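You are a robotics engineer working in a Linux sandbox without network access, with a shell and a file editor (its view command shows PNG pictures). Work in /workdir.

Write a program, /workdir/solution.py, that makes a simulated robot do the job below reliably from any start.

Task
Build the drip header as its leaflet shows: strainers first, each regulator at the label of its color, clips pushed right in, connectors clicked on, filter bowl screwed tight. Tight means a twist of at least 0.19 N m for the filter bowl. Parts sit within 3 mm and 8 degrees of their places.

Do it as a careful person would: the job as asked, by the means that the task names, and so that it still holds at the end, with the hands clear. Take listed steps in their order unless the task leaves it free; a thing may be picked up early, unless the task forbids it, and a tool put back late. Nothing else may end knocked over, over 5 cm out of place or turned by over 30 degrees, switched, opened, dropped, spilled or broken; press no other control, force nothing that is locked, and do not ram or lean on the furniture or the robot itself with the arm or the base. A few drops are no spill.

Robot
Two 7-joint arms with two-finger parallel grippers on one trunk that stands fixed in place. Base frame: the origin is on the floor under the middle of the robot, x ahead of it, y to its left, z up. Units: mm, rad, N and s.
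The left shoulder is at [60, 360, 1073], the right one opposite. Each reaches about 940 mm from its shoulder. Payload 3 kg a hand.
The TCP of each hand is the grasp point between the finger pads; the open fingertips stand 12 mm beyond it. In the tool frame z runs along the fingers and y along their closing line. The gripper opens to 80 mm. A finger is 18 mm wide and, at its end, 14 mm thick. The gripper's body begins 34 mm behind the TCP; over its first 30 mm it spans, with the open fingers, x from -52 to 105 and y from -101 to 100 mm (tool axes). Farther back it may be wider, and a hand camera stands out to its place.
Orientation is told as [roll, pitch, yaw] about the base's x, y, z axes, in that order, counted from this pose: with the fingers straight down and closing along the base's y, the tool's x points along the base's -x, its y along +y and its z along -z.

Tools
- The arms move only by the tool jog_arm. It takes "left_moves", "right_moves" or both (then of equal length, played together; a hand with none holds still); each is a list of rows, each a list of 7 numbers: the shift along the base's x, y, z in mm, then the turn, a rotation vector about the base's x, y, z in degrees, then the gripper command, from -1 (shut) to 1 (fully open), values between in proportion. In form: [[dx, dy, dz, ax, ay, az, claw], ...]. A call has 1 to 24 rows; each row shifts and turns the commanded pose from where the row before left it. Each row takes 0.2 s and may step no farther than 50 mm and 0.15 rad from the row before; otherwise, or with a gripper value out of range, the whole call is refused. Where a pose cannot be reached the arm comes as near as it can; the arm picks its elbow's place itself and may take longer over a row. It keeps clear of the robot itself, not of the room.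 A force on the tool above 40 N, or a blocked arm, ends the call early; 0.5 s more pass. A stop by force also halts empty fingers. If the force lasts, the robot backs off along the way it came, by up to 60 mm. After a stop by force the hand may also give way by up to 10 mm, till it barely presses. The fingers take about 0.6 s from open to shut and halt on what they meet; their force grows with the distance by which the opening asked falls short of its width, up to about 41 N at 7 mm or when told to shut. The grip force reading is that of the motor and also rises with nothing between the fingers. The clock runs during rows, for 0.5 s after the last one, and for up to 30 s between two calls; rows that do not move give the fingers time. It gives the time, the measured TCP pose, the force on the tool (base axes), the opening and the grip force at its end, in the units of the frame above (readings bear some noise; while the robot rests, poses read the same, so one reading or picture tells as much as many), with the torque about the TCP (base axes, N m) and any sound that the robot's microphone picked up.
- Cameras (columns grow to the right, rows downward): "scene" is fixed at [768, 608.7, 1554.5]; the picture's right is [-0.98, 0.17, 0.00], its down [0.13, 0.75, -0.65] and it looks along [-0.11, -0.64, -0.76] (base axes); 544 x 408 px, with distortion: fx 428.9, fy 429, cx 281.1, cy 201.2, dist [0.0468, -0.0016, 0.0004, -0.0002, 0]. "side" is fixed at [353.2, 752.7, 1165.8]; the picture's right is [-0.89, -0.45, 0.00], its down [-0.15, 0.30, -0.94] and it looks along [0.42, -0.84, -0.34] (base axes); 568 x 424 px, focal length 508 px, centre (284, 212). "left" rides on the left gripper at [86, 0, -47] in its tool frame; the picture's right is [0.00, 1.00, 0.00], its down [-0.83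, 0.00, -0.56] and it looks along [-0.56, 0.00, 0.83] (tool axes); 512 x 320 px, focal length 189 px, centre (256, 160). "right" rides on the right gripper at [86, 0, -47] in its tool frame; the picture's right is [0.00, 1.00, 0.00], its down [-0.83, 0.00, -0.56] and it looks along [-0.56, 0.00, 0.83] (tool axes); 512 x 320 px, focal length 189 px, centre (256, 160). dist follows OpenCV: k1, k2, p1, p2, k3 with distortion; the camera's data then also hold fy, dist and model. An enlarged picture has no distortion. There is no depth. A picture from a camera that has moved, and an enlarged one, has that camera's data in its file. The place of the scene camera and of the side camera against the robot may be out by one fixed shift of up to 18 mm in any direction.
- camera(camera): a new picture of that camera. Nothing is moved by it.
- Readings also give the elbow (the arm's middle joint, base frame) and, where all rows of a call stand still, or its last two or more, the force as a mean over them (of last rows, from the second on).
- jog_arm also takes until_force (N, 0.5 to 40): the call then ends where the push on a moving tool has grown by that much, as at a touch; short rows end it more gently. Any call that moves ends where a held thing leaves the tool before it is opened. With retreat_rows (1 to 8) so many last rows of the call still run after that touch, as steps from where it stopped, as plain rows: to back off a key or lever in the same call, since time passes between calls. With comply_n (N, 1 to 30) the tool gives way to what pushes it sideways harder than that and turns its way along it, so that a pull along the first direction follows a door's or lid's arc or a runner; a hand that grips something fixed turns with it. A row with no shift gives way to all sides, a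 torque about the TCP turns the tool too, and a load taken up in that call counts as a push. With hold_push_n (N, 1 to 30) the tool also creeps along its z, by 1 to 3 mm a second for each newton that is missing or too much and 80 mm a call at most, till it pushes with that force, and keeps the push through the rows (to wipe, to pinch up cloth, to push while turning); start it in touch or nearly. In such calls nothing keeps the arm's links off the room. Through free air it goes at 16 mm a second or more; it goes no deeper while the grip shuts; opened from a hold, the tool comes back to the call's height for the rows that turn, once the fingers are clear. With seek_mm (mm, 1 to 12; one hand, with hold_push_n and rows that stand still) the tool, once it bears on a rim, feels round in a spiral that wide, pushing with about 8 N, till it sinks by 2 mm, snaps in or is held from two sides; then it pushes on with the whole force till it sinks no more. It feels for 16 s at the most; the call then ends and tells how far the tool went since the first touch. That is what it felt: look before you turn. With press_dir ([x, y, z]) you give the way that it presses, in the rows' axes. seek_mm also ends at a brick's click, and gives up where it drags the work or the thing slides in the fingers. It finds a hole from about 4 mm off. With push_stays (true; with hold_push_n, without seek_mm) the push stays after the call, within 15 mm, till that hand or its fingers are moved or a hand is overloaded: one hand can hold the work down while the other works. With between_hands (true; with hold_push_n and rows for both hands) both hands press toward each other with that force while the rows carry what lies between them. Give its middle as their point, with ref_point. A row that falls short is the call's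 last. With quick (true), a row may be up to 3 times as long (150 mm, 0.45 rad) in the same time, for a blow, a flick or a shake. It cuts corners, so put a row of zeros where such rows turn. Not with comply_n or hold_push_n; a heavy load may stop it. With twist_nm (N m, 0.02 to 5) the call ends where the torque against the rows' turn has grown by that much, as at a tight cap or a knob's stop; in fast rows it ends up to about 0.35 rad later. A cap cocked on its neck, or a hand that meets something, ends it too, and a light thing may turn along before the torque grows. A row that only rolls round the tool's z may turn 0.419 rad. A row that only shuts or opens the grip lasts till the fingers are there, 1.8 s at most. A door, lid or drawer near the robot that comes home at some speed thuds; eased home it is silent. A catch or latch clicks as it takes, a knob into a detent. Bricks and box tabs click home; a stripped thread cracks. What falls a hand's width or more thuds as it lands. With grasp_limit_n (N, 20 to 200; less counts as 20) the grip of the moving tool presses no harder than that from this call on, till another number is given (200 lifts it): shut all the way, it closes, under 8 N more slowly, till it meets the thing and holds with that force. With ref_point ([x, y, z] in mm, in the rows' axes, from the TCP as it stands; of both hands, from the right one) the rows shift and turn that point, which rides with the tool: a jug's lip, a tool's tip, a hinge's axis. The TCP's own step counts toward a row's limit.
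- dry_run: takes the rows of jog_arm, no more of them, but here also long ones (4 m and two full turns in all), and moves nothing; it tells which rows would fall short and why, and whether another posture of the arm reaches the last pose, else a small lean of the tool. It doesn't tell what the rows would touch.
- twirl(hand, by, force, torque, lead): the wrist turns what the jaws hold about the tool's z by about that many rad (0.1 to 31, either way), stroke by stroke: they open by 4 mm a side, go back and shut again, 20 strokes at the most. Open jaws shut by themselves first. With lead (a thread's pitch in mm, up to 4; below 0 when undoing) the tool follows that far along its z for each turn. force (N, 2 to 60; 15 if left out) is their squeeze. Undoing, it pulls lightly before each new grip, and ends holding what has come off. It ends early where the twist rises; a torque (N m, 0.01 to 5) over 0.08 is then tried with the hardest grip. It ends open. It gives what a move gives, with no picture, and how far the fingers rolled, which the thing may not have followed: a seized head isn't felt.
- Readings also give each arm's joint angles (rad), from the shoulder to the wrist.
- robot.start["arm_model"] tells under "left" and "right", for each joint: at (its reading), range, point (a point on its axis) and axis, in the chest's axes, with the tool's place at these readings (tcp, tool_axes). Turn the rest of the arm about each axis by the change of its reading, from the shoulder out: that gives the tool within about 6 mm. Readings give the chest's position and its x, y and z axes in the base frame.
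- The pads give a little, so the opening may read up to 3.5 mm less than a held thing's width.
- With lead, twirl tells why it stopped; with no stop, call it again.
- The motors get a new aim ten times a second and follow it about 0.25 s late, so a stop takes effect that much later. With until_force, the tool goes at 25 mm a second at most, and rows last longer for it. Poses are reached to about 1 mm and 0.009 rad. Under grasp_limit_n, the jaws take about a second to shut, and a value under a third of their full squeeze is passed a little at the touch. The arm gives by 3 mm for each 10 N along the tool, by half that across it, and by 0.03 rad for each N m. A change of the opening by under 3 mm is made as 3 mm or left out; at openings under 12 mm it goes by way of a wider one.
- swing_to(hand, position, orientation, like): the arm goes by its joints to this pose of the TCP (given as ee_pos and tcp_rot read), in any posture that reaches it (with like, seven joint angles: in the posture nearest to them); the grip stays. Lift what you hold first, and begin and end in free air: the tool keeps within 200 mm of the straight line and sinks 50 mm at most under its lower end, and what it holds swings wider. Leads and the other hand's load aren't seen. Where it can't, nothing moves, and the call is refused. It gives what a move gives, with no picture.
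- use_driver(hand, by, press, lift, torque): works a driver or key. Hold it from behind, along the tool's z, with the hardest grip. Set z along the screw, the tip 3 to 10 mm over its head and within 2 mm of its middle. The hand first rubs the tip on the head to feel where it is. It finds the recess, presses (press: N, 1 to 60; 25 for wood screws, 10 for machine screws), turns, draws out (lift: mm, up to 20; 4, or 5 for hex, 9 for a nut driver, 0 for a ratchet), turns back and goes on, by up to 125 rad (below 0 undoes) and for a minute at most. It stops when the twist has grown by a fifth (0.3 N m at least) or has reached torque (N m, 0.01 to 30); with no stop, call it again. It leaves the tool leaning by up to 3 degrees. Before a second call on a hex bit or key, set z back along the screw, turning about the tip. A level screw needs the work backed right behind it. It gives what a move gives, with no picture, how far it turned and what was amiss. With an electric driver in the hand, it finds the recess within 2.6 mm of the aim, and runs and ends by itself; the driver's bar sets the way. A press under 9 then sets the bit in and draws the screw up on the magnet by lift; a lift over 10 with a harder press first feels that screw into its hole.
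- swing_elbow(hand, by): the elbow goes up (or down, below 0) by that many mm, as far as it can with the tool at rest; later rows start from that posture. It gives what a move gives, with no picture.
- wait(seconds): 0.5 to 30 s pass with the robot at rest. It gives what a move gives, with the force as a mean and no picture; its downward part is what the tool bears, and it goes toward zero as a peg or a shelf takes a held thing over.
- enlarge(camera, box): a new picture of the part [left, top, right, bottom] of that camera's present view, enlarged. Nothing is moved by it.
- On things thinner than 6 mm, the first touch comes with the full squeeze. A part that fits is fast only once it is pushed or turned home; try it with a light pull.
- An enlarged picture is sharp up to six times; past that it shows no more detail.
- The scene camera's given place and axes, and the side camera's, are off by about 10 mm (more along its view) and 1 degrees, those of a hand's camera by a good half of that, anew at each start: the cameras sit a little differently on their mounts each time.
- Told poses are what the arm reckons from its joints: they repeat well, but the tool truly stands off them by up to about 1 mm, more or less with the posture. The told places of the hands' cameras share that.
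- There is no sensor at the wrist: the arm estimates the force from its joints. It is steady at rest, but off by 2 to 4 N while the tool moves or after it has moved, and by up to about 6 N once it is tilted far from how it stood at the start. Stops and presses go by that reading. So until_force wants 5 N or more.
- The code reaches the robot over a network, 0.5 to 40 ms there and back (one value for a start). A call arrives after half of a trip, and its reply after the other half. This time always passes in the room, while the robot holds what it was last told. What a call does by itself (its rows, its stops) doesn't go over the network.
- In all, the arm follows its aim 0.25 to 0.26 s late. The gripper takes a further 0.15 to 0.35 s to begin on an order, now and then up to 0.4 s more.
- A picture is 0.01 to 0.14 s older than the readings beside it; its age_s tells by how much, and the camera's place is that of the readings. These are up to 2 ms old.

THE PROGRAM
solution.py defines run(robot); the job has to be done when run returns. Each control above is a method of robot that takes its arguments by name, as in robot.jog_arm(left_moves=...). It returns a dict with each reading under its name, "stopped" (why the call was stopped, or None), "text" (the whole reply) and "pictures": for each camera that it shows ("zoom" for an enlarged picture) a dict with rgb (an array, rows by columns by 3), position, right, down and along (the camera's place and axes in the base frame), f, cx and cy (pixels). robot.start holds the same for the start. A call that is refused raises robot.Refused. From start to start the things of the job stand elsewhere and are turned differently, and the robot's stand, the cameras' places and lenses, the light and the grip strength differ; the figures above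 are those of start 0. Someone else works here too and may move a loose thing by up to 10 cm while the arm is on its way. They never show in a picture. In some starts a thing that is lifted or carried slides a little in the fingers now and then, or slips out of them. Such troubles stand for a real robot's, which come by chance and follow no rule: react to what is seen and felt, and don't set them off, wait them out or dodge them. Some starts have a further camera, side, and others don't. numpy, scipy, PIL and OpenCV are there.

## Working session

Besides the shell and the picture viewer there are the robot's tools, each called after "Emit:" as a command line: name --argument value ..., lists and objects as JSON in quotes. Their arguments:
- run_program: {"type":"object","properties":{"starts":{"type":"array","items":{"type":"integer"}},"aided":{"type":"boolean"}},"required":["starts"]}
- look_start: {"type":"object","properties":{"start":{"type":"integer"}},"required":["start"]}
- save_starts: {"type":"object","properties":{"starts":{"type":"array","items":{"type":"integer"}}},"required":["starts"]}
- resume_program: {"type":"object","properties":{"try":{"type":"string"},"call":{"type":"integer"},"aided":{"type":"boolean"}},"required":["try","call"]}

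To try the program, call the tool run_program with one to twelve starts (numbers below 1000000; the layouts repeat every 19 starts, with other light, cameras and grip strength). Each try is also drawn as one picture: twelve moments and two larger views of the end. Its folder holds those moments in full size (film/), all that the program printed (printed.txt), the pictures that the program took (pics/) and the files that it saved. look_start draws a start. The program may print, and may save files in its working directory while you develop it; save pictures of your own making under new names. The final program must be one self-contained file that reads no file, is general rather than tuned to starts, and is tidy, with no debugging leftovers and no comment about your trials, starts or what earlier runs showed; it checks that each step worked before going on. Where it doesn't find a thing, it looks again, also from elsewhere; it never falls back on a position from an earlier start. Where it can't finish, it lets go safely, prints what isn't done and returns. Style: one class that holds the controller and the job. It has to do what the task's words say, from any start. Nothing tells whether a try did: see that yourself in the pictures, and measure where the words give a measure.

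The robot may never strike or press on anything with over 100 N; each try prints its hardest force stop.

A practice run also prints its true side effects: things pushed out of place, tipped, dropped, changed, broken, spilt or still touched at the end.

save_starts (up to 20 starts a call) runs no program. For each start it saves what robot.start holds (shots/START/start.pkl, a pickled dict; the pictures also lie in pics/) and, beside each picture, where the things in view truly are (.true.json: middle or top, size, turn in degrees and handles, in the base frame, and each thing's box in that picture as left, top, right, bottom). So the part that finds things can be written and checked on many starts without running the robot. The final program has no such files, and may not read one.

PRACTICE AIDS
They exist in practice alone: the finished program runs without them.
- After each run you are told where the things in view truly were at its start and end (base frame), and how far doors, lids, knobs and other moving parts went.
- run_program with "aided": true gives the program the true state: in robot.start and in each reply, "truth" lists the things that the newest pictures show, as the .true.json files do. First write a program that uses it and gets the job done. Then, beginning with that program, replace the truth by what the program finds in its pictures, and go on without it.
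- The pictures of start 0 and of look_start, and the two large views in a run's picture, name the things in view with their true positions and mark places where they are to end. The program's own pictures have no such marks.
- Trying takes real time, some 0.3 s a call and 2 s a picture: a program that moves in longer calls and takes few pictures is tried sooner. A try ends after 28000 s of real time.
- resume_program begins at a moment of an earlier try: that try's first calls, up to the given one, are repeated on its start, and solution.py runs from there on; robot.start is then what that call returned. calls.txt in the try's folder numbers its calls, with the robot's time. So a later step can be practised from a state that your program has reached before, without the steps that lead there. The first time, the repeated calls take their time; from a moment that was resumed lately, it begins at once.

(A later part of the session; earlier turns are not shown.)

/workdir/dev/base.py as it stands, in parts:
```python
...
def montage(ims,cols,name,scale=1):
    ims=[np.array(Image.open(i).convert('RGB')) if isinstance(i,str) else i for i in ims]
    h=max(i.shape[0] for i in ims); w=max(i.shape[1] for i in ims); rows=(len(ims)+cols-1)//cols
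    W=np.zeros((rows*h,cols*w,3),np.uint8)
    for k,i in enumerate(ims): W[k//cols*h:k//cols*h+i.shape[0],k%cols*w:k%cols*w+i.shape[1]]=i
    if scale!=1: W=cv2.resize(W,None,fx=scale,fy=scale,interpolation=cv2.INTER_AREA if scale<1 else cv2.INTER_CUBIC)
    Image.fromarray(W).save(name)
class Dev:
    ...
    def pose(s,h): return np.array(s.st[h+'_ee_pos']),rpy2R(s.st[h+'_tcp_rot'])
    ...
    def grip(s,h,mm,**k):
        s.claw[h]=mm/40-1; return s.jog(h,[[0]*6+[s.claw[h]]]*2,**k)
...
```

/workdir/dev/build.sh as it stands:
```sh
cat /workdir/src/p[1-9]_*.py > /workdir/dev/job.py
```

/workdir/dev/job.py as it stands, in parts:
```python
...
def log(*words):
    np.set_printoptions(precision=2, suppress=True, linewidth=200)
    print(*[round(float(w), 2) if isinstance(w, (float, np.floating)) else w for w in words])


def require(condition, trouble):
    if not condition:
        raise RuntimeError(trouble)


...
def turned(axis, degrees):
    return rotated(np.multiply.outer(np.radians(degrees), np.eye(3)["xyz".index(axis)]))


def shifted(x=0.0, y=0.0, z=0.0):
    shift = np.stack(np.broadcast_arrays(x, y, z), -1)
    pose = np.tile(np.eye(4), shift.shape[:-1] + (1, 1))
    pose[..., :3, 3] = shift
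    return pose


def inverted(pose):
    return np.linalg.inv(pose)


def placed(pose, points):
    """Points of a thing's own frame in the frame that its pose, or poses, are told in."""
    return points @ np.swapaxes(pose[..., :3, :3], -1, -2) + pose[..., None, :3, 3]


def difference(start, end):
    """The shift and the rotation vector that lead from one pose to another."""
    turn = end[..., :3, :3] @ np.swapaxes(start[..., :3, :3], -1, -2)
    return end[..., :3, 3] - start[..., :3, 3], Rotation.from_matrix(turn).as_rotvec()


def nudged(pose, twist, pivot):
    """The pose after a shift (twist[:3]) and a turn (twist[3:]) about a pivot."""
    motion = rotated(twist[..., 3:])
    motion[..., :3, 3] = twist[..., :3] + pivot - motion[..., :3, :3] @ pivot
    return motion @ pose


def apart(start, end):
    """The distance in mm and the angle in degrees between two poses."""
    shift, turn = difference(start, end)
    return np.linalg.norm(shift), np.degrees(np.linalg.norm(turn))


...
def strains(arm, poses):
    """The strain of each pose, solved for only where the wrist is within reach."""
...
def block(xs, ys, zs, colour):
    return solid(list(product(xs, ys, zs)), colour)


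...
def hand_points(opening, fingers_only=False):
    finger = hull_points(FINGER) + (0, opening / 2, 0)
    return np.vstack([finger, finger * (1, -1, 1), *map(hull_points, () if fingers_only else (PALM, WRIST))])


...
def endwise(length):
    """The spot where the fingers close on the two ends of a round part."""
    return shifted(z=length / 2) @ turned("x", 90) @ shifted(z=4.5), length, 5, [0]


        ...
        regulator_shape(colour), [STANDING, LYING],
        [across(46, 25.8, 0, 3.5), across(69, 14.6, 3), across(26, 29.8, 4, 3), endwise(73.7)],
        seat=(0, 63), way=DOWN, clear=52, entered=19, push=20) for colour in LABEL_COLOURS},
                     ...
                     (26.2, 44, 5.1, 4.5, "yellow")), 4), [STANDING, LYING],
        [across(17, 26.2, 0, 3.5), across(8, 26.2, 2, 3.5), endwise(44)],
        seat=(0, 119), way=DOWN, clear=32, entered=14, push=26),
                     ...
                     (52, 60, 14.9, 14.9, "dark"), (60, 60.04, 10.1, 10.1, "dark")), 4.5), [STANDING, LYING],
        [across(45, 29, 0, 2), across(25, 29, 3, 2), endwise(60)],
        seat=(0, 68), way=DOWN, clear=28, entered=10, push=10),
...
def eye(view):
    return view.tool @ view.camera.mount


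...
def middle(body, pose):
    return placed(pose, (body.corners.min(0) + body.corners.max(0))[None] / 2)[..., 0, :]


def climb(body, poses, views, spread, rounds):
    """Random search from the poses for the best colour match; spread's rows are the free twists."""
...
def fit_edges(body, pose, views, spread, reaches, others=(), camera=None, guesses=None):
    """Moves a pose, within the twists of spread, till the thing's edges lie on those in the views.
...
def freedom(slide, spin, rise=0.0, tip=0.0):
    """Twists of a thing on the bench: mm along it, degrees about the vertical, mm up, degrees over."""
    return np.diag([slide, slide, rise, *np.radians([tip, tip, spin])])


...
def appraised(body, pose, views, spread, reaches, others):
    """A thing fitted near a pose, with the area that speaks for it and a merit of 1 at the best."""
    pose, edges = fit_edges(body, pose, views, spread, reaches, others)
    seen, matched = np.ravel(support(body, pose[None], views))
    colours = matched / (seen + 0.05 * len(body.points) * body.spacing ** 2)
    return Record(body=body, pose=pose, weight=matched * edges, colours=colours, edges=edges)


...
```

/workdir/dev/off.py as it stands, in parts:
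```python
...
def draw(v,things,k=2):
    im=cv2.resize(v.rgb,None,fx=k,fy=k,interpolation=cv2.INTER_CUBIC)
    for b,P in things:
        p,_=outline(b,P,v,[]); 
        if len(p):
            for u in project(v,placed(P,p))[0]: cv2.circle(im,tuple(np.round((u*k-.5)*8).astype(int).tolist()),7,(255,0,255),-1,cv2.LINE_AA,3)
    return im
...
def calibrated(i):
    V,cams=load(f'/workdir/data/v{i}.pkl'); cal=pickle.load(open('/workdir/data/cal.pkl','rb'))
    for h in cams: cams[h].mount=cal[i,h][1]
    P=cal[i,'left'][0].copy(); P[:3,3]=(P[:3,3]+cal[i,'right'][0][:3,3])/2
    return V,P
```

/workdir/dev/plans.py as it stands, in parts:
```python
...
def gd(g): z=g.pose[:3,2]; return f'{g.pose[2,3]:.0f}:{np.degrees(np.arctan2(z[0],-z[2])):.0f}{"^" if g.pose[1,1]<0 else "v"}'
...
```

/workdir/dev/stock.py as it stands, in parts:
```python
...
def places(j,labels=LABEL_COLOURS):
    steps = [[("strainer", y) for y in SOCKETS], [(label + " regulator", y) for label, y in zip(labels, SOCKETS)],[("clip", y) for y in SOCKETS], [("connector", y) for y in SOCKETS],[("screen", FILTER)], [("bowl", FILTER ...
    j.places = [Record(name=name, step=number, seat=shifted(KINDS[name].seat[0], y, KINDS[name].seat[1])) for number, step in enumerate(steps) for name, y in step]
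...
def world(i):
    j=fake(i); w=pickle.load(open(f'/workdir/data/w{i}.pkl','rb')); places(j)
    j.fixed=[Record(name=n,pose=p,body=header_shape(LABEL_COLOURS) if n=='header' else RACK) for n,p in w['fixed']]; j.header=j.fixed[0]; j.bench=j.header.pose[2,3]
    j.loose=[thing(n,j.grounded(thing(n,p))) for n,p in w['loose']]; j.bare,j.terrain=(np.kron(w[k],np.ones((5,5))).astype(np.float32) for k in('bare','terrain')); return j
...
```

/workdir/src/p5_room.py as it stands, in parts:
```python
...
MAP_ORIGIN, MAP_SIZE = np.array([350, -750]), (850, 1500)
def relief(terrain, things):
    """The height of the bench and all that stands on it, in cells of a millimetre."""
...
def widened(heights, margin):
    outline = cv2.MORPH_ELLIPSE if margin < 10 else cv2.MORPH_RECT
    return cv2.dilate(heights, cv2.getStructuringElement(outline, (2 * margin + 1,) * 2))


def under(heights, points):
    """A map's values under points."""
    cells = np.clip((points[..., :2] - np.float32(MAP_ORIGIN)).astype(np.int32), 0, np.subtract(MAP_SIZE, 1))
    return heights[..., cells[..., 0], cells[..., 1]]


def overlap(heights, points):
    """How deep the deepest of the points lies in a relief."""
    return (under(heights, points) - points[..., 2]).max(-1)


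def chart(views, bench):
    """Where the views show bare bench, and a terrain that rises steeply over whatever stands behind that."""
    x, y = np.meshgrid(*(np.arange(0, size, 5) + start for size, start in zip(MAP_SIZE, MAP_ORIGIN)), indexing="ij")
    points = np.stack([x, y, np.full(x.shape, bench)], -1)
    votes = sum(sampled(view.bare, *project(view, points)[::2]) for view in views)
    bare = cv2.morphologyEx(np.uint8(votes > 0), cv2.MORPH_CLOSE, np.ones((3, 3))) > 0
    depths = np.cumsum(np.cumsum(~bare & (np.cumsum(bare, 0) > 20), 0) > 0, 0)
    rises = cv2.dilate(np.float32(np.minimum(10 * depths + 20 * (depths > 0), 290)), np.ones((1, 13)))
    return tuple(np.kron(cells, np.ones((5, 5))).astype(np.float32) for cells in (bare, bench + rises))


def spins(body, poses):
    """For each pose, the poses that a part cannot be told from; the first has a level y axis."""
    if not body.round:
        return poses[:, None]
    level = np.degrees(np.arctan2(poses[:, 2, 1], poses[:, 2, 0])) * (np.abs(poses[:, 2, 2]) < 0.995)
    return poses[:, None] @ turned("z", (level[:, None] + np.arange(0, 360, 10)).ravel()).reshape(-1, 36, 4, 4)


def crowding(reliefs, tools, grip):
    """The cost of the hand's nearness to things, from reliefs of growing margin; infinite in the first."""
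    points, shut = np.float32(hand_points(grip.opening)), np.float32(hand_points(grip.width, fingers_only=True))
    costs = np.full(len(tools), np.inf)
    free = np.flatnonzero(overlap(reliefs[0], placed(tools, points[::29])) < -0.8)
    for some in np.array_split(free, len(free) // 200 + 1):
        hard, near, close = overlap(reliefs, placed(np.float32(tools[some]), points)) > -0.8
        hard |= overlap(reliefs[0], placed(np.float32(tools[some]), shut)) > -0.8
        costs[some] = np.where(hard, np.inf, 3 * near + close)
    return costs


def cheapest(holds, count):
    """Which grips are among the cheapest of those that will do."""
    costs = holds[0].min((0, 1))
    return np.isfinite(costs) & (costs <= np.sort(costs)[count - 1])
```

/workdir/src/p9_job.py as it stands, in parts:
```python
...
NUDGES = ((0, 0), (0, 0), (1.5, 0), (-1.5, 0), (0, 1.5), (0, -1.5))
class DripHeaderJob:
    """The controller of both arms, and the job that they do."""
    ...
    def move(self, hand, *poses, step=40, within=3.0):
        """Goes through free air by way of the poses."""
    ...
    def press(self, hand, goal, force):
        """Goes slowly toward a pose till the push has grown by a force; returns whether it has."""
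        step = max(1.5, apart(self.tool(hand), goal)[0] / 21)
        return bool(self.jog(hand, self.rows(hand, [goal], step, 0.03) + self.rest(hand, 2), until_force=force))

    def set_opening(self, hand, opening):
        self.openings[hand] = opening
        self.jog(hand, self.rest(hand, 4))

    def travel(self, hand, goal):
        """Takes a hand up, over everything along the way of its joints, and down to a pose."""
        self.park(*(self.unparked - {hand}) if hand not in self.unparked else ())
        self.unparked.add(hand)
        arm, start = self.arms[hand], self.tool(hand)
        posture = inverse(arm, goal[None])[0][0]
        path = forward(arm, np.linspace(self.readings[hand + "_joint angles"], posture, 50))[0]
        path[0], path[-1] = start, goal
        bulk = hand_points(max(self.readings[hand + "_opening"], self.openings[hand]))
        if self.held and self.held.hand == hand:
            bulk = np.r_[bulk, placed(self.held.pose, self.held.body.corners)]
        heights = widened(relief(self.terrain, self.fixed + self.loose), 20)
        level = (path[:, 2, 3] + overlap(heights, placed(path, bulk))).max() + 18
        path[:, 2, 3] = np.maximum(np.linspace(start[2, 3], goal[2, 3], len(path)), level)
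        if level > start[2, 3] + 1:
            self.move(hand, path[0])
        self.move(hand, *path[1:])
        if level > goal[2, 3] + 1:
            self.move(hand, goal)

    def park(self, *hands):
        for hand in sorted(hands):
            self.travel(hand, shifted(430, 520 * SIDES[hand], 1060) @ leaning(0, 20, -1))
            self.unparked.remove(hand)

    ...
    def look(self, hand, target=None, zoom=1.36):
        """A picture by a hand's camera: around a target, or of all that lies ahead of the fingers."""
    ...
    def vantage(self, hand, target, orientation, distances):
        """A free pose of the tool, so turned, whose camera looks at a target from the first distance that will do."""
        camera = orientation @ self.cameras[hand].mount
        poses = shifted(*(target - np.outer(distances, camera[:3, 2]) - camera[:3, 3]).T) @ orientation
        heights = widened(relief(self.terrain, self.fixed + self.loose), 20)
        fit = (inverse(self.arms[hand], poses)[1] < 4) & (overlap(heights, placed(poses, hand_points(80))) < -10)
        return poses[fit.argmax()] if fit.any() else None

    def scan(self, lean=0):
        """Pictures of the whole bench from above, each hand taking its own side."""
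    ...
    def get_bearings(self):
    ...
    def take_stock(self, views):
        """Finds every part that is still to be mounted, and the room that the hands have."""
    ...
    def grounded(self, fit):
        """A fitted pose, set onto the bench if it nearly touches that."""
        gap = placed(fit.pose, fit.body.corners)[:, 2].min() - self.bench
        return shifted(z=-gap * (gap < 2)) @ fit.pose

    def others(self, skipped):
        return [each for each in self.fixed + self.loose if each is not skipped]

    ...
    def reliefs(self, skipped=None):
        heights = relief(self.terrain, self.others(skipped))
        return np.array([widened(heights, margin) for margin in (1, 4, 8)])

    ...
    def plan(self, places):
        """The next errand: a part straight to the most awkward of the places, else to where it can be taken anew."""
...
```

```bash
cd /workdir; python3 - <<'E'
s=open('src/p5_room.py').read()
old=s[s.index('def under('):s.index('def chart(')]
new='''def overlap(heights, poses, points):
    """For each pose: how deep the deepest of the points lies in a relief."""
    frames = np.float32(shifted(*-MAP_ORIGIN) @ poses)[:, :3]
    x, y, z = np.einsum("nij,jp->inp", frames, np.float32(np.c_[points, np.ones(len(points))].T), optimize=True)
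    cells = x.astype(np.int32) * MAP_SIZE[1] + y.astype(np.int32)
    return (heights.take(cells, mode="clip") - z).max(-1)


'''
s=s.replace(old,new)
old=s[s.index('def crowding('):s.index('def cheapest(')]
new='''def crowding(reliefs, tools, grip):
    """The cost of the hand's nearness to things, from reliefs of growing margin; infinite in the first."""
    points, shut = hand_points(grip.opening), hand_points(grip.width, fingers_only=True)
    costs = np.where(overlap(reliefs[0], tools, np.r_[shut, points[::29]]) < -0.8, 0, np.inf)
    touching = np.flatnonzero(costs == 0)
    for heights, cost in zip(reliefs[::-1], (1, 4, np.inf)):
        touching = touching[overlap(heights, tools[touching], points) > -0.8]
        costs[touching] = cost
    return costs


'''
s=s.replace(old,new); open('src/p5_room.py','w').write(s)
s=open('src/p9_job.py').read()
s=s.replace("overlap(heights, placed(path, bulk))","overlap(heights, path, bulk)").replace("overlap(heights, placed(poses, hand_points(80)))","overlap(heights, poses, hand_points(80))")
s=s.replace("np.array([widened(heights, margin) for margin in (1, 4, 8)])","[widened(heights, margin) for margin in (1, 4, 8)]")
open('src/p9_job.py','w').write(s)
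E
cat > /tmp/t14.py <<'E'
from plans import *
j=world(14); h=relief(j.terrain,j.fixed+j.loose)-j.bench; im=cv2.applyColorMap(np.uint8(np.clip(np.sqrt(np.maximum(h,0))*15,0,255)),cv2.COLORMAP_TURBO)[...,::-1].copy(); im[(j.bare==0)&(h<1)]=0
V,P=calibrated(14)
montage([cv2.resize(im[750:300:-1,900:200:-1],(1024,640),interpolation=0),draw(V[8],[(p.body,p.pose) for p in j.loose])],2,'/tmp/a.png')
for p in j.loose:
    if p.name[:4] in('yell','conn'):
        for g in p.kind.grips[-4:]:
            T=spins(p.body,p.pose[None])[0]@g.pose; m=T[:,2,2]<-.3; T=T[m]
            print(p.name,p.pose[:3,3],gd(g),g.opening,crowding(j.reliefs(p),T,g),strains(j.arms['right'],T).round(0)) if abs(p.pose[1,3]+310)<50 and p.pose[0,3]>770 else 0
E
dev/py /tmp/t14.py
```

```text
yellow regulator [ 934.18 -265.63  754.59] 37:0^ 80 [inf inf inf inf inf inf inf inf inf inf inf inf inf inf inf] [inf inf  4.  4. inf inf inf inf inf inf inf inf inf inf inf]
yellow regulator [ 934.18 -265.63  754.59] 37:0^ 80 [inf inf inf inf inf inf inf inf inf inf inf inf inf inf inf] [inf inf  4.  4. inf inf inf inf inf inf inf inf inf inf inf]
yellow regulator [ 934.18 -265.63  754.59] 37:0v 80 [inf inf inf inf inf inf inf inf inf inf inf inf inf inf inf] [inf inf  4.  4. inf inf inf inf inf inf inf inf inf inf inf]
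yellow regulator [ 934.18 -265.63  754.59] 37:0v 80 [inf inf inf inf inf inf inf inf inf inf inf inf inf inf inf] [inf inf  4.  4. inf inf inf inf inf inf inf inf inf inf inf]
connector [ 779.19 -353.16  752.79] 22:0^ 58 [inf inf inf inf inf inf inf inf inf inf inf inf inf inf inf] [inf inf  4.  1.  0.  0.  0.  0.  0. inf inf inf inf inf inf]
connector [ 779.19 -353.16  752.79] 22:0^ 51 [inf inf inf inf inf inf inf inf inf inf inf inf inf inf inf] [inf inf  4.  1.  0.  0.  0.  0.  0. inf inf inf inf inf inf]
connector [ 779.19 -353.16  752.79] 22:0v 58 [inf inf inf inf inf inf inf inf inf inf inf inf inf inf inf] [inf inf  4.  1.  0.  0.  0.  0.  0. inf inf inf inf inf inf]
connector [ 779.19 -353.16  752.79] 22:0v 51 [inf inf inf inf inf inf inf inf inf inf inf inf inf inf inf] [inf inf  4.  1.  0.  0.  0.  0.  0. inf inf inf inf inf inf]
```

View /tmp/a.png

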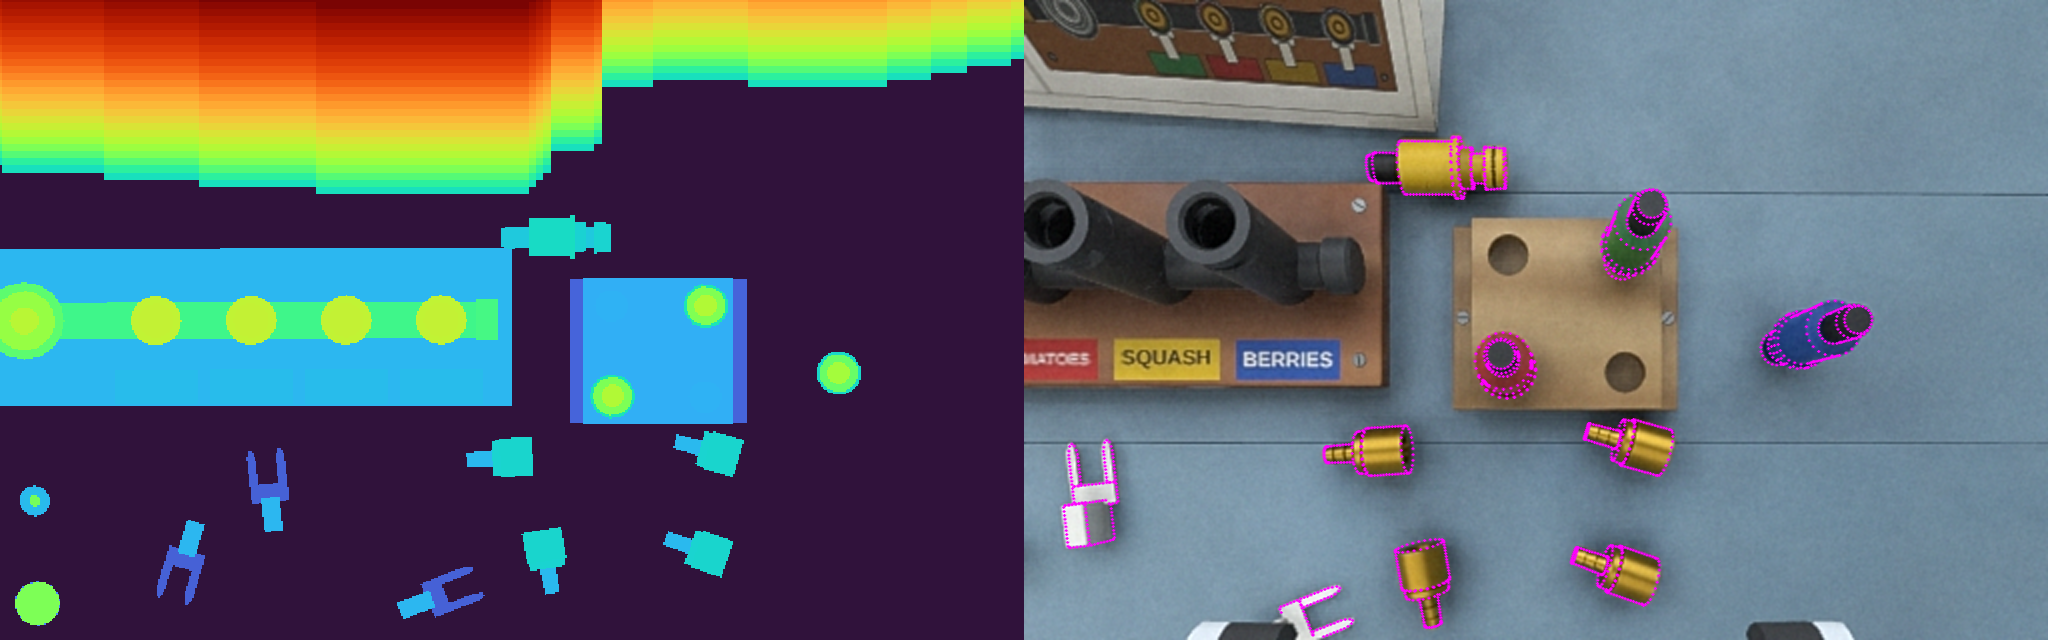

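```bash
cd /workdir; python3 - <<'E'
s=open('src/p3_things.py').read()
s=s.replace('''    """The spot where the fingers close on the two ends of a round part."""
    return shifted(z=length / 2) @ turned("x", 90) @ shifted(z=4.5), length, 5, [0]''','''    """The spots where the fingers close on the two ends of a round part."""
    return [(shifted(z=length / 2) @ turned("x", 90) @ shifted(x, 0, 4.5), length, 5 + abs(x) / 3, [0])
            for x in (0, -5, 5)]''')
s=s.replace(" endwise(73.7)]"," *endwise(73.7)]").replace(" endwise(44)]"," *endwise(44)]").replace(" endwise(60)]"," *endwise(60)]")
open('src/p3_things.py','w').write(s)
open('src/p9_job.py','a').write('''
    # ------------------------------------------------------------ handling

    def fetch(self, errand):
        """Looks at a part anew, grips it and lifts it."""
        hand, part, grip = errand.hand, errand.part, errand.grip
        self.openings[hand] = grip.opening
        hold, views, fit = inverted(part.pose) @ errand.pick, [], part
        for height, go in ((110, self.travel), (45, self.move)):
            go(hand, shifted(z=height) @ fit.pose @ hold)
            views.append(self.look(hand, middle(part.body, fit.pose), 2.5))
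            start = climb(part.body, fit.pose[None], views, freedom(3, 0), 5)
            fit = appraised(part.body, start, views, freedom(2, 3, 1, 2), (3, 2, 1.5, 1, 1), self.others(part))
            log(" hover", *difference(part.pose, fit.pose), fit.colours, fit.edges)
            require(fit.edges > 0.4 and fit.colours > 0.15, f"the {part.name} is not where it was")
        part.pose = self.grounded(fit)
        pick = levelled(part, part.pose @ hold)
        self.move(hand, shifted(z=30) @ pick, within=0.6)
        self.press(hand, pick, 8)
        require(apart(self.tool(hand), pick)[0] < 3, f"something is in the way of the {part.name}")
        self.held = Record(hand=hand, part=part, body=part.body, grip=grip, pose=inverted(self.tool(hand)) @ part.pose)
        self.set_opening(hand, 0)
        self.check_grip()
        self.loose = [other for other in self.loose if other is not part]
        self.move(hand, shifted(z=25) @ self.tool(hand), step=8)

    def check_grip(self):
        opening = self.readings[self.held.hand + "_opening"]
        log(" grip", opening, self.readings[self.held.hand + "_finger_force"])
        require(-4 < opening - self.held.grip.width < 2, f"the {self.held.part.name} is not in the fingers")

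    def sight_held(self):
        """Measures how the held part sits in the fingers; returns the view."""
        held, tool = self.held, self.tool(self.held.hand)
        self.check_grip()
        pose, axes = tool @ held.pose, tool[:3, :3].T
        view = self.look(held.hand, middle(held.body, pose), 2)
        play = np.block([[np.diag([2, 0.5, 2]) @ axes, np.zeros((3, 3))],
                         [np.zeros((3, 3)), np.diag(np.radians([0.5, 4, 0.5])) @ axes]])
        fits = [appraised(held.body, start, [view], play, (2.5, 1.5, 1, 0.7, 0.7), self.others(None))
                for start in (pose, climb(held.body, pose[None], [view], 2 * play, 8))]
        fit = fits[int(fits[1].edges > fits[0].edges + 0.08)]
        log(" held", *[w for f in fits for w in (axes @ (middle(held.body, f.pose) - middle(held.body, pose)), np.degrees(axes @ difference(pose, f.pose)[1]), f.edges)])
        require(fit.edges > 0.3, f"the {held.part.name} sits askew in the fingers")
        held.pose = inverted(tool) @ fit.pose
        return view

    def holding_at(self, target):
        """The tool's pose, turned no more than need be, that has the held part at a target."""
        pose = self.tool(self.held.hand) @ self.held.pose
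        if self.held.body.round:
            turn = np.cross(pose[:3, 2], target[:3, 2])
            target = nudged(pose, np.r_[target[:3, 3] - pose[:3, 3], turn], pose[:3, 3])
        return target @ inverted(self.held.pose)

    def let_go(self):
        held, self.held = self.held, None
        held.part.pose = self.tool(held.hand) @ held.pose
        self.set_opening(held.hand, held.grip.opening)
        self.move(held.hand, shifted(z=60) @ self.tool(held.hand), step=20)

    def set_down(self, errand):
        hand, part = errand.hand, errand.part
        self.travel(hand, shifted(z=25) @ errand.drop)
        self.sight_held()
        self.move(hand, self.holding_at(shifted(z=10) @ errand.target))
        self.press(hand, self.holding_at(shifted(z=-0.5) @ errand.target), 6)
        self.let_go()
        self.loose.append(part)

    def insert(self, errand):
        """Lines the held part up with its place, eases it in, pushes it home and lets go."""
        hand, part, kind, place = errand.hand, errand.part, errand.part.kind, errand.place
        self.travel(hand, shifted(*(kind.short - kind.clear) * kind.way) @ errand.drop)
        across = np.eye(3)[kind.way == 0]
        for nudge in NUDGES:
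            view = self.sight_held()
            near = [*self.fixed[1:], Record(body=part.body, pose=self.tool(hand) @ self.held.pose)]
            header, edges = fit_edges(self.header.body, self.headers[hand], [view], freedom(0.8, 0.1, 0.5), (2, 1.5, 1, 1), near)
            seat = header @ place.seat
            log(" header", seat[:3, 3] - (self.headers[hand] @ place.seat)[:3, 3], edges)
            def before(distance):
                return self.holding_at(seat @ shifted(*(nudge @ across - distance * kind.way)))
            def missing():
                return (seat - self.tool(hand) @ self.held.pose)[:3, 3] @ seat[:3, :3] @ kind.way
            self.move(hand, before(kind.clear - 5), within=0.4)
            stop = self.press(hand, before(kind.short), 8)
            log(" eased", stop, missing(), np.array(self.readings[hand + "_force"]))
            if missing() < kind.entered:
                break
            self.move(hand, before(kind.clear), step=10)
        require(missing() < kind.entered, f"the {part.name} does not go into its place")
        for _ in range(3 if kind.push else 0):
            stop = self.press(hand, before(-kind.push), kind.push)
            log(" pushed", stop, missing(), np.array(self.readings[hand + "_force"]), [l for l in self.readings["text"].split("\\n") if "heard" in l])
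            self.sight_held()
            log(" missing", missing())
            if missing() < 1.5:
                break
        self.let_go()
        fit = self.seated(hand, part, seat)
        require(fit, f"the {part.name} does not sit in its place")
        part.pose = self.header.pose @ place.seat
        self.fixed.append(part)
        self.places = [other for other in self.places if other is not place]

    def seated(self, hand, part, seat):
        view = self.look(hand, middle(part.body, seat), 2.5)
        fit = appraised(part.body, seat, [view], freedom(1.5, 3, 2, 2), (3, 2, 1.5, 1, 1), self.fixed)
        log(" seated", *difference(seat, fit.pose), fit.colours, fit.edges)
        return fit.edges > 0.3

    def mount_parts(self):
        """Mounts the parts step by step; after any surprise the bench is surveyed anew."""
        setbacks = 0
        while self.places:
            try:
                errand = self.plan([place for place in self.places if place.step == self.places[0].step])
                log("ERRAND", self.readings["time"], errand.part.name, errand.hand, errand.cost, errand.place.seat[1, 3] if errand.place else errand.target[:3, 3], errand.pick[:3, 3], errand.pick[:3, 2], errand.drop[:3, 2])
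                self.fetch(errand)
                self.insert(errand) if errand.place else self.set_down(errand)
            except (RuntimeError, self.robot.Refused) as trouble:
                setbacks += 1
                print("Setback:", trouble)
                if self.held:
                    self.let_go()
                require(setbacks < 3, "too many setbacks")
                self.take_stock(self.scan())

    def run(self):
        try:
            self.get_bearings()
            self.mount_parts()
        except (RuntimeError, self.robot.Refused) as trouble:
            print("Not done:", trouble)
        self.park(*self.unparked)


def run(robot):
    DripHeaderJob(robot).run()
''')
s=open('src/p5_room.py').read()
s+='''

def levelled(part, tool):
    """The tool's pose, turned about a lying round part's axis till the fingers are level."""
    axis = part.pose[:3, 2]
    if not part.body.round or abs(axis @ tool[:3, 1]) > 0.5 or abs(axis[2]) > 0.8:
        return tool
    return nudged(tool, np.r_[0, 0, 0, -axis * tool[2, 1] / np.cross(axis, tool[:3, 1])[2]], part.pose[:3, 3])
'''
open('src/p5_room.py','w').write(s)
E
cat > dev/ship.sh <<'E'
sh /workdir/dev/build.sh; cp /workdir/dev/job.py /workdir/solution.py; python3 -c "import ast;ast.parse(open('/workdir/solution.py').read())"
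E
sh dev/ship.sh
```

```text
(no output)
```

Emit:
run_program --starts '[2]'

```text
start 2: the program ran to its end; ended at 805 s after 406 calls; force stops 0; side effects: none; picture: runs/018_start2/film.png
truly, at the start (base frame, mm): mesh strainer middle [661.0, 253.0, 769.0], turned 113.0 degrees; green flow regulator middle [881.0, -188.0, 777.0], turned 70.0 degrees; locking clip middle [669.0, 175.0, 749.0], turned -45.0 degrees; mesh strainer middle [573.0, 259.0, 769.0], turned -92.0 degrees; red flow regulator middle [716.0, -111.0, 777.0], turned 164.0 degrees; locking clip middle [571.0, 199.0, 749.0], turned -6.0 degrees; mesh strainer middle [670.0, 430.0, 769.0], turned -8.0 degrees; yellow flow regulator middle [787.0, -168.0, 781.0], turned -90.0 degrees; locking clip middle [648.0, 64.0, 749.0], turned -96.0 degrees; mesh strainer middle [645.0, 552.0, 769.0], turned 107.0 degrees; blue flow regulator middle [833.0, -281.0, 777.0], turned 171.0 degrees; locking clip middle [636.0, -9.0, 749.0], turned 77.0 degrees; filter screen middle [584.0, 371.0, 770.0], turned -116.0 degrees; hose connector middle [645.0, -92.0, 753.0], turned -120.0 degrees; hose connector middle [604.0, -170.0, 753.0], turned 157.0 degrees; hose connector middle [661.0, -238.0, 753.0], turned 16.0 degrees
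truly, at the end (base frame, mm): mesh strainer middle [775.0, 16.0, 813.0], turned 102.0 degrees; green flow regulator middle [775.0, 145.0, 840.0], turned 58.0 degrees; locking clip middle [763.0, 16.0, 825.0], turned -90.0 degrees; mesh strainer middle [774.0, 145.0, 813.0], turned 75.0 degrees; red flow regulator middle [774.0, 80.0, 840.0], turned 168.0 degrees; locking clip middle [763.0, 146.0, 825.0], turned -90.0 degrees; mesh strainer middle [775.0, -50.0, 813.0], turned 137.0 degrees; yellow flow regulator middle [775.0, 15.0, 840.0], turned 4.0 degrees; locking clip middle [763.0, -50.0, 825.0], turned -90.0 degrees; mesh strainer middle [775.0, 79.0, 813.0], turned -113.0 degrees; blue flow regulator middle [775.0, -50.0, 840.0], turned -171.0 degrees; locking clip middle [612.0, 40.0, 749.0], turned -72.0 degrees; filter screen middle [584.0, 371.0, 770.0], turned -116.0 degrees; hose connector middle [645.0, -92.0, 753.0], turned -120.0 degrees; hose connector middle [604.0, -170.0, 753.0], turned 157.0 degrees; hose connector middle [661.0, -238.0, 753.0], turned 16.0 degrees
-0.05 0.9
ERRAND 542.0 clip right 0.14 -130.0 [653.1  159.4  756.88] [ 0.41  0.4  -0.82] [ 0.57  0.   -0.82]
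 hover [-0.   -0.18  0.54] [ 0.01  0.   -0.  ] 0.83 0.94
 hover [-0.08 -0.13  0.83] [ 0.01  0.   -0.  ] 0.88 0.95
 grip 11.2 41.5
 grip 11.2 42.1
 held [-0.07  0.11 -0.17] [-0.09  1.14  0.04] 0.96 [-0.52  0.16  0.16] [1.27 1.61 1.95] 0.95
 header [-0.25  0.08  0.85] 0.96
 eased False -0.27 [ 0.   1.3 -5.3]
 pushed True -0.36 [-1.4  0.2 -4.7] []
 grip 11.2 42.8
 held [-0.11  0.01  0.06] [ 0.09  1.   -0.21] 0.87 [-15.22  -1.06  -7.4 ] [ -0.14 -39.    -1.21] 0.64
 missing -0.45
 seated [ 0.47  0.8  -0.61] [ 0.02 -0.03 -0.01] -0.15 0.96
ERRAND 578.5 clip right 0.37 -195.0 [626.23  66.73 756.88] [ 0.57 -0.06 -0.82] [ 0.57  0.   -0.82]
 hover [-0.52 -0.01  0.69] [ 0.01 -0.   -0.01] 0.81 0.93
 hover [-0.4   0.14  0.68] [ 0.01 -0.   -0.01] 0.89 0.92
 grip 11.2 41.8
 grip 11.2 42.1
 held [-0.01 -0.06  0.24] [ 0.01  0.53 -0.51] 0.93 [-3.97 -0.02  3.6 ] [2.64 1.67 2.39] 0.75
 header [-0.08 -0.08  0.64] 0.87
 eased False -0.15 [-3.3 -1.4 -6. ]
 pushed True -0.22 [-4.9 -2.4 -4.2] []
 grip 11.2 41.7
 held [ 0.23  0.04 -0.43] [ 0.08  0.02 -0.17] 0.95 [-7.69 -1.66 -8.28] [ -0.15 -37.45  -0.89] 0.41
 missing -0.17
 seated [ 0.58  0.16 -0.25] [ 0.02 -0.04 -0.01] -0.13 0.96
ERRAND 611.6 clip left 2.0 -65.0 [657.29 -13.43 756.88] [ 0.  0. -1.] [ 0.  0. -1.]
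 hover [-0.17 -0.08  0.47] [-0.01  0.01 -0.  ] 0.81 0.98
 hover [-0.29 -0.03  0.58] [-0.01  0.02 -0.  ] 0.88 0.99
 grip 11.2 41.7
 grip 11.2 41.8
 held [0. 0. 0.] [0. 0. 0.] 0.0 [-16.3    0.02 -21.58] [-1.29 -2.23  0.22] 0.0
Setback: the clip sits askew in the fingers
connector 4 [ 661. -237.  752.] 0.00 0.75/0.65 [ 605. -353.  753.] 0.00 0.70/0.56 [646. -93. 754.] 0.06 0.72/0.62 [ 604. -170.  753.] 0.00 0.63/0.60
screen 1 [584. 371. 770.] 1.00 0.47/0.66
bowl 1 [812. 445. 765.] 0.00 0.69/0.79
clip 1
Setback: no clip was found that can be taken to its place
connector 4 [ 605. -353.  752.] 0.00 0.71/0.60 [ 661. -238.  752.] 0.00 0.76/0.66 [646. -92. 754.] 0.00 0.71/0.57 [ 603. -170.  753.] 0.00 0.64/0.62
screen 1 [584. 371. 770.] 1.00 0.46/0.66
bowl 1 [812. 446. 765.] 0.00 0.70/0.77
clip 1 [613.  42. 749.] 0.95 0.54/0.45
ERRAND 776.2 clip right 7.53 [629.87 169.93 740.08] [627.62  49.19 765.44] [ 0.21 -0.58 -0.78] [-0.17  0.3  -0.94]
 hover [ 0.45 -2.22 -0.01] [-0.09 -0.03  0.03] 0.49 0.58
 hover [ 0.38 -2.57  0.53] [-0.15 -0.04  0.02] 0.55 0.61
Setback: something is in the way of the clip
Not done: too many setbacks
```

```bash
cd /workdir; head -c 7500 runs/018_start2/printed.txt; ls runs/018_start2/pics | wc -l; ls runs/018_start2/pics | tail -32 | head -10
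```

```text
header left 11 [775.09 144.99 740.01] 0.85
header right 8 [774.66 145.18 740.15] 0.79
('green', 'red', 'yellow', 'blue')
green regulator 1 [ 881. -188.  778.] 1.00 0.64/0.70
red regulator 1 [ 716. -111.  777.] 1.00 0.69/0.70
yellow regulator 1 [ 787. -168.  782.] 1.00 0.63/0.74
blue regulator 1 [ 833. -281.  778.] 1.00 0.76/0.71
connector 4 [ 605. -353.  752.] 0.00 0.70/0.58 [ 661. -238.  753.] 0.00 0.73/0.67 [646. -93. 753.] 0.00 0.72/0.58 [ 603. -170.  753.] 0.00 0.63/0.62
screen 1 [584. 371. 770.] 1.00 0.48/0.66
bowl 1 [812. 446. 765.] 0.00 0.69/0.78
clip 4 [571. 200. 749.] 1.00 0.85/0.78 [648.  64. 749.] 1.00 0.84/0.86 [669. 175. 749.] 1.00 0.74/0.83 [636.  -9. 749.] 1.00 0.77/0.85
strainer 4 [662. 253. 769.] 1.00 0.51/0.67 [645. 553. 769.] 1.00 0.43/0.67 [574. 259. 769.] 1.00 0.44/0.72 [670. 430. 769.] 1.00 0.40/0.68
ERRAND 118.4 strainer right 0.02 -130.0 [661.77 253.43 795.08] [ 0.43  0.38 -0.82] [ 0.5   0.29 -0.82]
 hover [-0.48 -0.3   0.26] [ 0.01 -0.   -0.  ] 0.58 0.92
 hover [-0.47 -0.32  0.84] [ 0.   -0.   -0.01] 0.63 0.91
 grip 5.4 42.4
 grip 5.4 42.7
 held [-0.28 -0.04  0.11] [-0.09 -1.06 -0.06] 0.87 [0.21 0.9  3.22] [-0.98 32.43  1.03] 0.48
 header [ 0.21 -0.07  0.28] 0.88
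 eased False 7.04 [1.2 0.9 0.2]
 seated [0.24 0.86 1.53] [ 0.01 -0.01 -0.  ] 0.34 0.77
ERRAND 179.2 strainer left 0.02 -65.0 [644.77 552.65 795.08] [-0.55 -0.18 -0.82] [ 0.54 -0.2  -0.82]
 hover [-0.08 -0.01  0.16] [-0.    0.01  0.  ] 0.43 0.92
 hover [-0.36 -0.02 -0.22] [-0.    0.01  0.  ] 0.53 0.9
 grip 5.1 42.1
 grip 5.1 42.2
 held [-0.09  0.21  0.61] [-0.34 -1.51 -0.25] 0.88 [0.3  0.31 0.49] [ 0.27 33.49  1.56] 0.49
 header [0.06 0.16 0.4 ] 0.89
 eased False 6.37 [0.  0.1 0.9]
 seated [ 0.16 -1.23  1.69] [-0.01 -0.    0.01] 0.17 0.73
ERRAND 225.4 strainer left 0.02 -195.0 [670.4  430.29 795.08] [-0.57 -0.02 -0.82] [ 0.5  -0.29 -0.82]
 hover [-0.29 -0.15  0.33] [-0.    0.01 -0.  ] 0.41 0.87
 hover [-0.4  -0.21  0.14] [-0.    0.01 -0.01] 0.51 0.91
 grip 5.4 41.8
 grip 5.4 42.8
 held [0.25 0.4  0.28] [-0.39 -1.16 -0.3 ] 0.86 [ 3.3   0.63 -2.02] [ 0.7  35.67  0.01] 0.5
 header [-0.08  0.13  0.22] 0.78
 eased False 6.06 [ 0.9 -0.4  0.7]
 seated [ 0.11 -0.85  1.72] [-0.01 -0.01 -0.  ] 0.18 0.74
ERRAND 267.4 strainer left 0.02 0.0 [573.64 259.32 795.08] [-0.57  0.07 -0.82] [ 0.54 -0.2  -0.82]
 hover [-0.34 -0.05  0.21] [-0.    0.01 -0.  ] 0.49 0.92
 hover [-0.42 -0.05 -0.05] [-0.    0.01 -0.01] 0.58 0.94
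 grip 5.8 41.8
 grip 5.8 42.1
 held [-0.74 -0.07  0.87] [0.16 1.36 0.11] 0.87 [-2.11 -0.04  4.21] [ 0.8  31.73  1.6 ] 0.56
 header [0.05 0.07 0.26] 0.89
 eased False 5.57 [-0.9 -0.2  0.2]
 seated [-0.12 -0.37  2.12] [-0.01 -0.01  0.  ] 0.19 0.73
ERRAND 308.8 yellow regulator right 0.14 -130.0 [ 785.33 -164.86  790.82] [ 0.27 -0.51 -0.82] [ 0.5   0.29 -0.82]
 hover [ 0.08 -0.19  0.77] [-0.  0.  0.] 0.43 0.93
 hover [ 0.04 -0.18  1.42] [0. 0. 0.] 0.51 0.93
 grip 25.2 41.9
 grip 25.2 42.0
 held [-0.52  0.11  0.63] [-0.12 -0.74 -0.08] 0.86 [-0.95  0.12  1.02] [ 0.21 -0.51 -0.49] 0.86
 header [ 0.11 -0.25  0.29] 0.88
 eased False 1.34 [ 1.1  0.1 -0.5]
 pushed True 1.36 [ 0.9  0.2 -0.5] []
 grip 25.2 41.9
 held [-0.05 -0.01  0.01] [ 0.02 -0.08  0.01] 0.86 [-0.35  0.06  0.26] [-0.46  0.07  0.42] 0.86
 missing 1.32
 seated [ 0.37 -0.1   2.12] [-0. -0. -0.] 0.55 0.87
ERRAND 355.2 red regulator left 0.04 -65.0 [ 712.78 -109.51  786.08] [ 0.52 -0.23 -0.82] [ 0.54 -0.2  -0.82]
 hover [ 0.25 -0.12  1.03] [0. 0. 0.] 0.55 0.91
 hover [ 0.43 -0.16  1.46] [0. 0. 0.] 0.62 0.92
 grip 25.2 42.0
 grip 25.2 42.1
 held [ 1.2   0.22 -1.25] [-0.   -0.34  0.  ] 0.88 [-10.49   1.74   7.57] [ 1.4   3.19 -1.63] 0.54
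 header [-0.03  0.17  0.21] 0.86
 eased False 1.49 [0.5 0.8 1.5]
 pushed True 1.5 [-0.9 -0.4  0.6] []
 grip 25.2 41.5
 held [ 0.12 -0.02 -0.03] [-0.04 -0.07 -0.03] 0.83 [-13.01   1.81  10.13] [-0.05  4.77  0.44] 0.36
 missing 1.6
 pushed True 1.51 [ 0.7 -0.5  1.5] []
 grip 25.2 42.5
 held [ 0.03 -0.02 -0.06] [ 0.03 -0.2   0.02] 0.87 [-10.99   1.64   7.92] [-0.19  2.29 -0.72] 0.37
 missing 1.57
 pushed True 1.57 [ 0.5 -0.6  0.9] []
 grip 25.2 42.1
 held [-0.01 -0.   -0.01] [-0.01 -0.09 -0.01] 0.87 [-9.83  1.    8.86] [ 1.53  6.34 -0.03] 0.4
 missing 1.58
 seated [ 0.33 -0.68  2.13] [0. 0. 0.] 0.58 0.89
ERRAND 409.6 blue regulator right 0.02 -195.0 [ 829.68 -281.44  786.08] [ 0.57  0.02 -0.82] [ 0.54  0.2  -0.82]
 hover [ 0.15 -0.07  0.98] [ 0. -0. -0.] 0.49 0.9
 hover [0.14 0.06 1.82] [-0.    0.    0.01] 0.57 0.91
 grip 25.2 41.9
 grip 25.2 41.8
 held [ 0.86 -0.41 -0.92] [-0.04 -0.04 -0.01] 0.89 [-9.31  1.14  6.65] [0.33 5.95 1.5 ] 0.52
 header [ 0.24 -0.33  0.2 ] 0.79
 eased False 1.02 [ 1.6 -0.9  0.9]
 pushed True 1.12 [-0.1 -0.4  0.7] []
 grip 25.2 42.1
 held [ 0.1  -0.   -0.12] [-0.06 -0.23 -0.02] 0.89 [-0.19  0.03  0.14] [-0.51 -0.02  0.64] 0.88
 missing 1.27
 seated [0.55 0.13 2.15] [-0.  0.  0.] 0.52 0.91
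ERRAND 453.4 green regulator right 0.17 0.0 [ 877.46 -188.39  786.08] [ 0.69  0.14 -0.71] [ 0.71  0.   -0.71]
 hover [ 0.05 -0.11  0.84] [ 0. -0.  0.] 0.5 0.96
 hover [ 0.09 -0.13  1.77] [ 0. -0.  0.] 0.55 0.96
 grip 25.2 42.0
 grip 25.2 42.1
 held [ 1.19  0.08 -1.09] [-0.08 -0.07 -0.08] 0.94 [ 0.77  0.11 -0.75] [-0.13  0.16  0.01] 0.93
 header [ 0.44 -0.08 -0.17] 0.9
 eased False 1.84 [-0.9 -2.1  1.2]
 pushed True 1.85 [-0.7 -1.4 -2. ] []
 grip 25.2 41.7
 held [ 0.05 -0.02 -0.06] [ 0.01 -0.17  0.02] 0.95 [-0.39  0.01  0.34] [ 0.1   0.02 -0.13] 0.95
 missing 1.93
 pushed True 1.83 [ 0.1 -1.5 -0.7] []
 grip 25.2 41.9
 held [ 0.01 -0.   -0.02] [ 0.   -0.07  0.01] 0.94 [-1.52  0.49  3.18] [-0.09  4.71 -1.86] 0.79
 missing 1.85
 pushed True 1.96 [-1.2 -0.6 -1. ] []
 grip 25.2 42.0
 held [-0.01  0.01 -0.01] [-0.03 -0.07 -0.02] 0.95 [-2.52  0.55  4.23] [-0.86  5.47 -0.54] 0.78
 missing 1.96
 seated [0.18 0.16 2.26] [-0. -0. -0.] 0.49 0.96
ERRAND 494.1 clip right 0.61 0.0 [568.49 177.63 756.88] [ 0.07  0.7  -0.71] [ 0.71  0.   -0.71]
 hover [-0.06 -0.32  0.38] [0.01 0.01 0.  ] 0.83 0.93
 hover [-0.25 -0.25  0.13] [0.01 0.01 0.  ] 0.88 0.95
 grip 11.6 42.0
 grip 11.6 42.3
 held [ 0.15  0.44 -0.74] [-0.27 -0.08  0.18] 0.91 [-1.69  0.47 -0.07] [0.55 6.94 1.53] 0.89
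 header [0.15 0.05 0.32] 0.87
 eased False 0.21 [-2.1  1.5 -5.2]
 pushed True -0.02 [-4.2  0.5 -3.8] []
 grip 11.6 42.1
 held [0.07 0.02 0.1 ] [0.15 0.05 0.09] 0.83 [-16.72   0.52   3.6 ] [ -0.68 -13.63   0.94] 0.56
 missing -0.15
 seated [ 0.09  0.99 -0.25] [ 0.02 -0.03 -0.01] -0.05 0.9
ERRAND 542.0 clip right 0.14 -130.0 [653.1  159.4  756.88] [ 0.41  0.4  -0.82] [ 0.57  0.   -0.82]
 hover [-0.   -0.18  0.54] [ 0.01  0.   -0.  ] 0.83 0.94
 hover [-0.08 -0.13  0.83] [ 0.01  0.   -0.  ] 0.88 0.95
 grip 11.2 41.5
 grip 11.2 42.1
 held [-0.07  0.11 -0.17] [-0.09  1.14  0.04] 0.96 [-0.52  0.16  0.16] [1.27 1.61 1.95] 0.95
 header [-0.25  0.08  0.85] 0.96
 eased False -0.27 [ 0.   1.3 -5.3]
 pushed True -0.36 [-1.4  0.2 -4.7] []
 grip 11.2 42.8
 held [-0.11  0.01  0.06] [ 0.09  1.   -0.21] 0.87 [-15.22  -1.06  -7.4 ] [ -0.14 -39.    -1.21] 0.64
 missing -0.45
 seated [ 0.47  0.8  -0.61] [ 0.02 -0.03 -0.01] -0.15 0.96
ERRAND 578.5 clip right 0.37 -195.0 [626.23  66.73 756.88] [ 0.57 -0.06 -0.82] [ 0.57  0.   -0.82]
 hover [-0.52 -0.01  0.69] [ 0.01 -0.   -0.01] 0.81 0.93
 hover [-0.4   0.14  0.68] [ 0.01 -0.   -0.01] 0.89 0.92
 grip 11.2 41.8
 grip 11.2 42.1
 held [-0.01 -0.06  0.24] [ 0.01  0.53 -0.51] 0.93 [-3.97 -0.02  3.6 ] [2.64 1.67 2.39] 0.75
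 header [-0.08 -0.08  0.64] 0.87
 eased False -0.15 [-3.3 -1.4 -6. ]
 pushed True -0.22 [-4.9220
411_zoom.json
411_zoom.png
413_zoom.json
413_zoom.png
417_zoom.json
417_zoom.png
420_zoom.json
420_zoom.png
422_zoom.json
422_zoom.png
```

```bash
cd /workdir; grep -n -E "^ *(3[0-9][0-9])" runs/018_start2/calls.txt | cut -c1-110 | sed -n 1,6p; ls runs/018_start2/pics/*.png | tail -34 | head -12 | tr '\n' ' '; cat > dev/show.py <<'E'
import sys,glob,cv2,numpy as np
from base import montage
run=glob.glob(f'/workdir/runs/{sys.argv[1]}*')[0]; F=sorted(glob.glob(run+'/pics/*zoom.png'),key=lambda f:int(f.split('/')[-1].split('_')[0]))
ims=[]
for k in sys.argv[2:]:
    im=cv2.imread(F[int(k)])[...,::-1].copy(); cv2.putText(im,k,(5,20),0,.7,(255,255,0),2); ims.append(im)
montage(ims,3,'/tmp/a.png'); print(len(F))
E
dev/py dev/show.py 018 -31 -30 -29 -28 -27 -2 
```

```text
300:300 581.8 s jog_arm
301:301 582.7 s jog_arm
302:302 582.7 s enlarge
303:303 584.1 s jog_arm
304:304 584.1 s enlarge
305:305 585.3 s jog_arm
runs/018_start2/pics/344_zoom.png runs/018_start2/pics/346_zoom.png runs/018_start2/pics/355_zoom.png runs/018_start2/pics/361_zoom.png runs/018_start2/pics/364_zoom.png runs/018_start2/pics/369_zoom.png runs/018_start2/pics/371_zoom.png runs/018_start2/pics/381_zoom.png runs/018_start2/pics/387_zoom.png runs/018_start2/pics/390_zoom.png runs/018_start2/pics/392_zoom.png runs/018_start2/pics/394_zoom.png 106
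```

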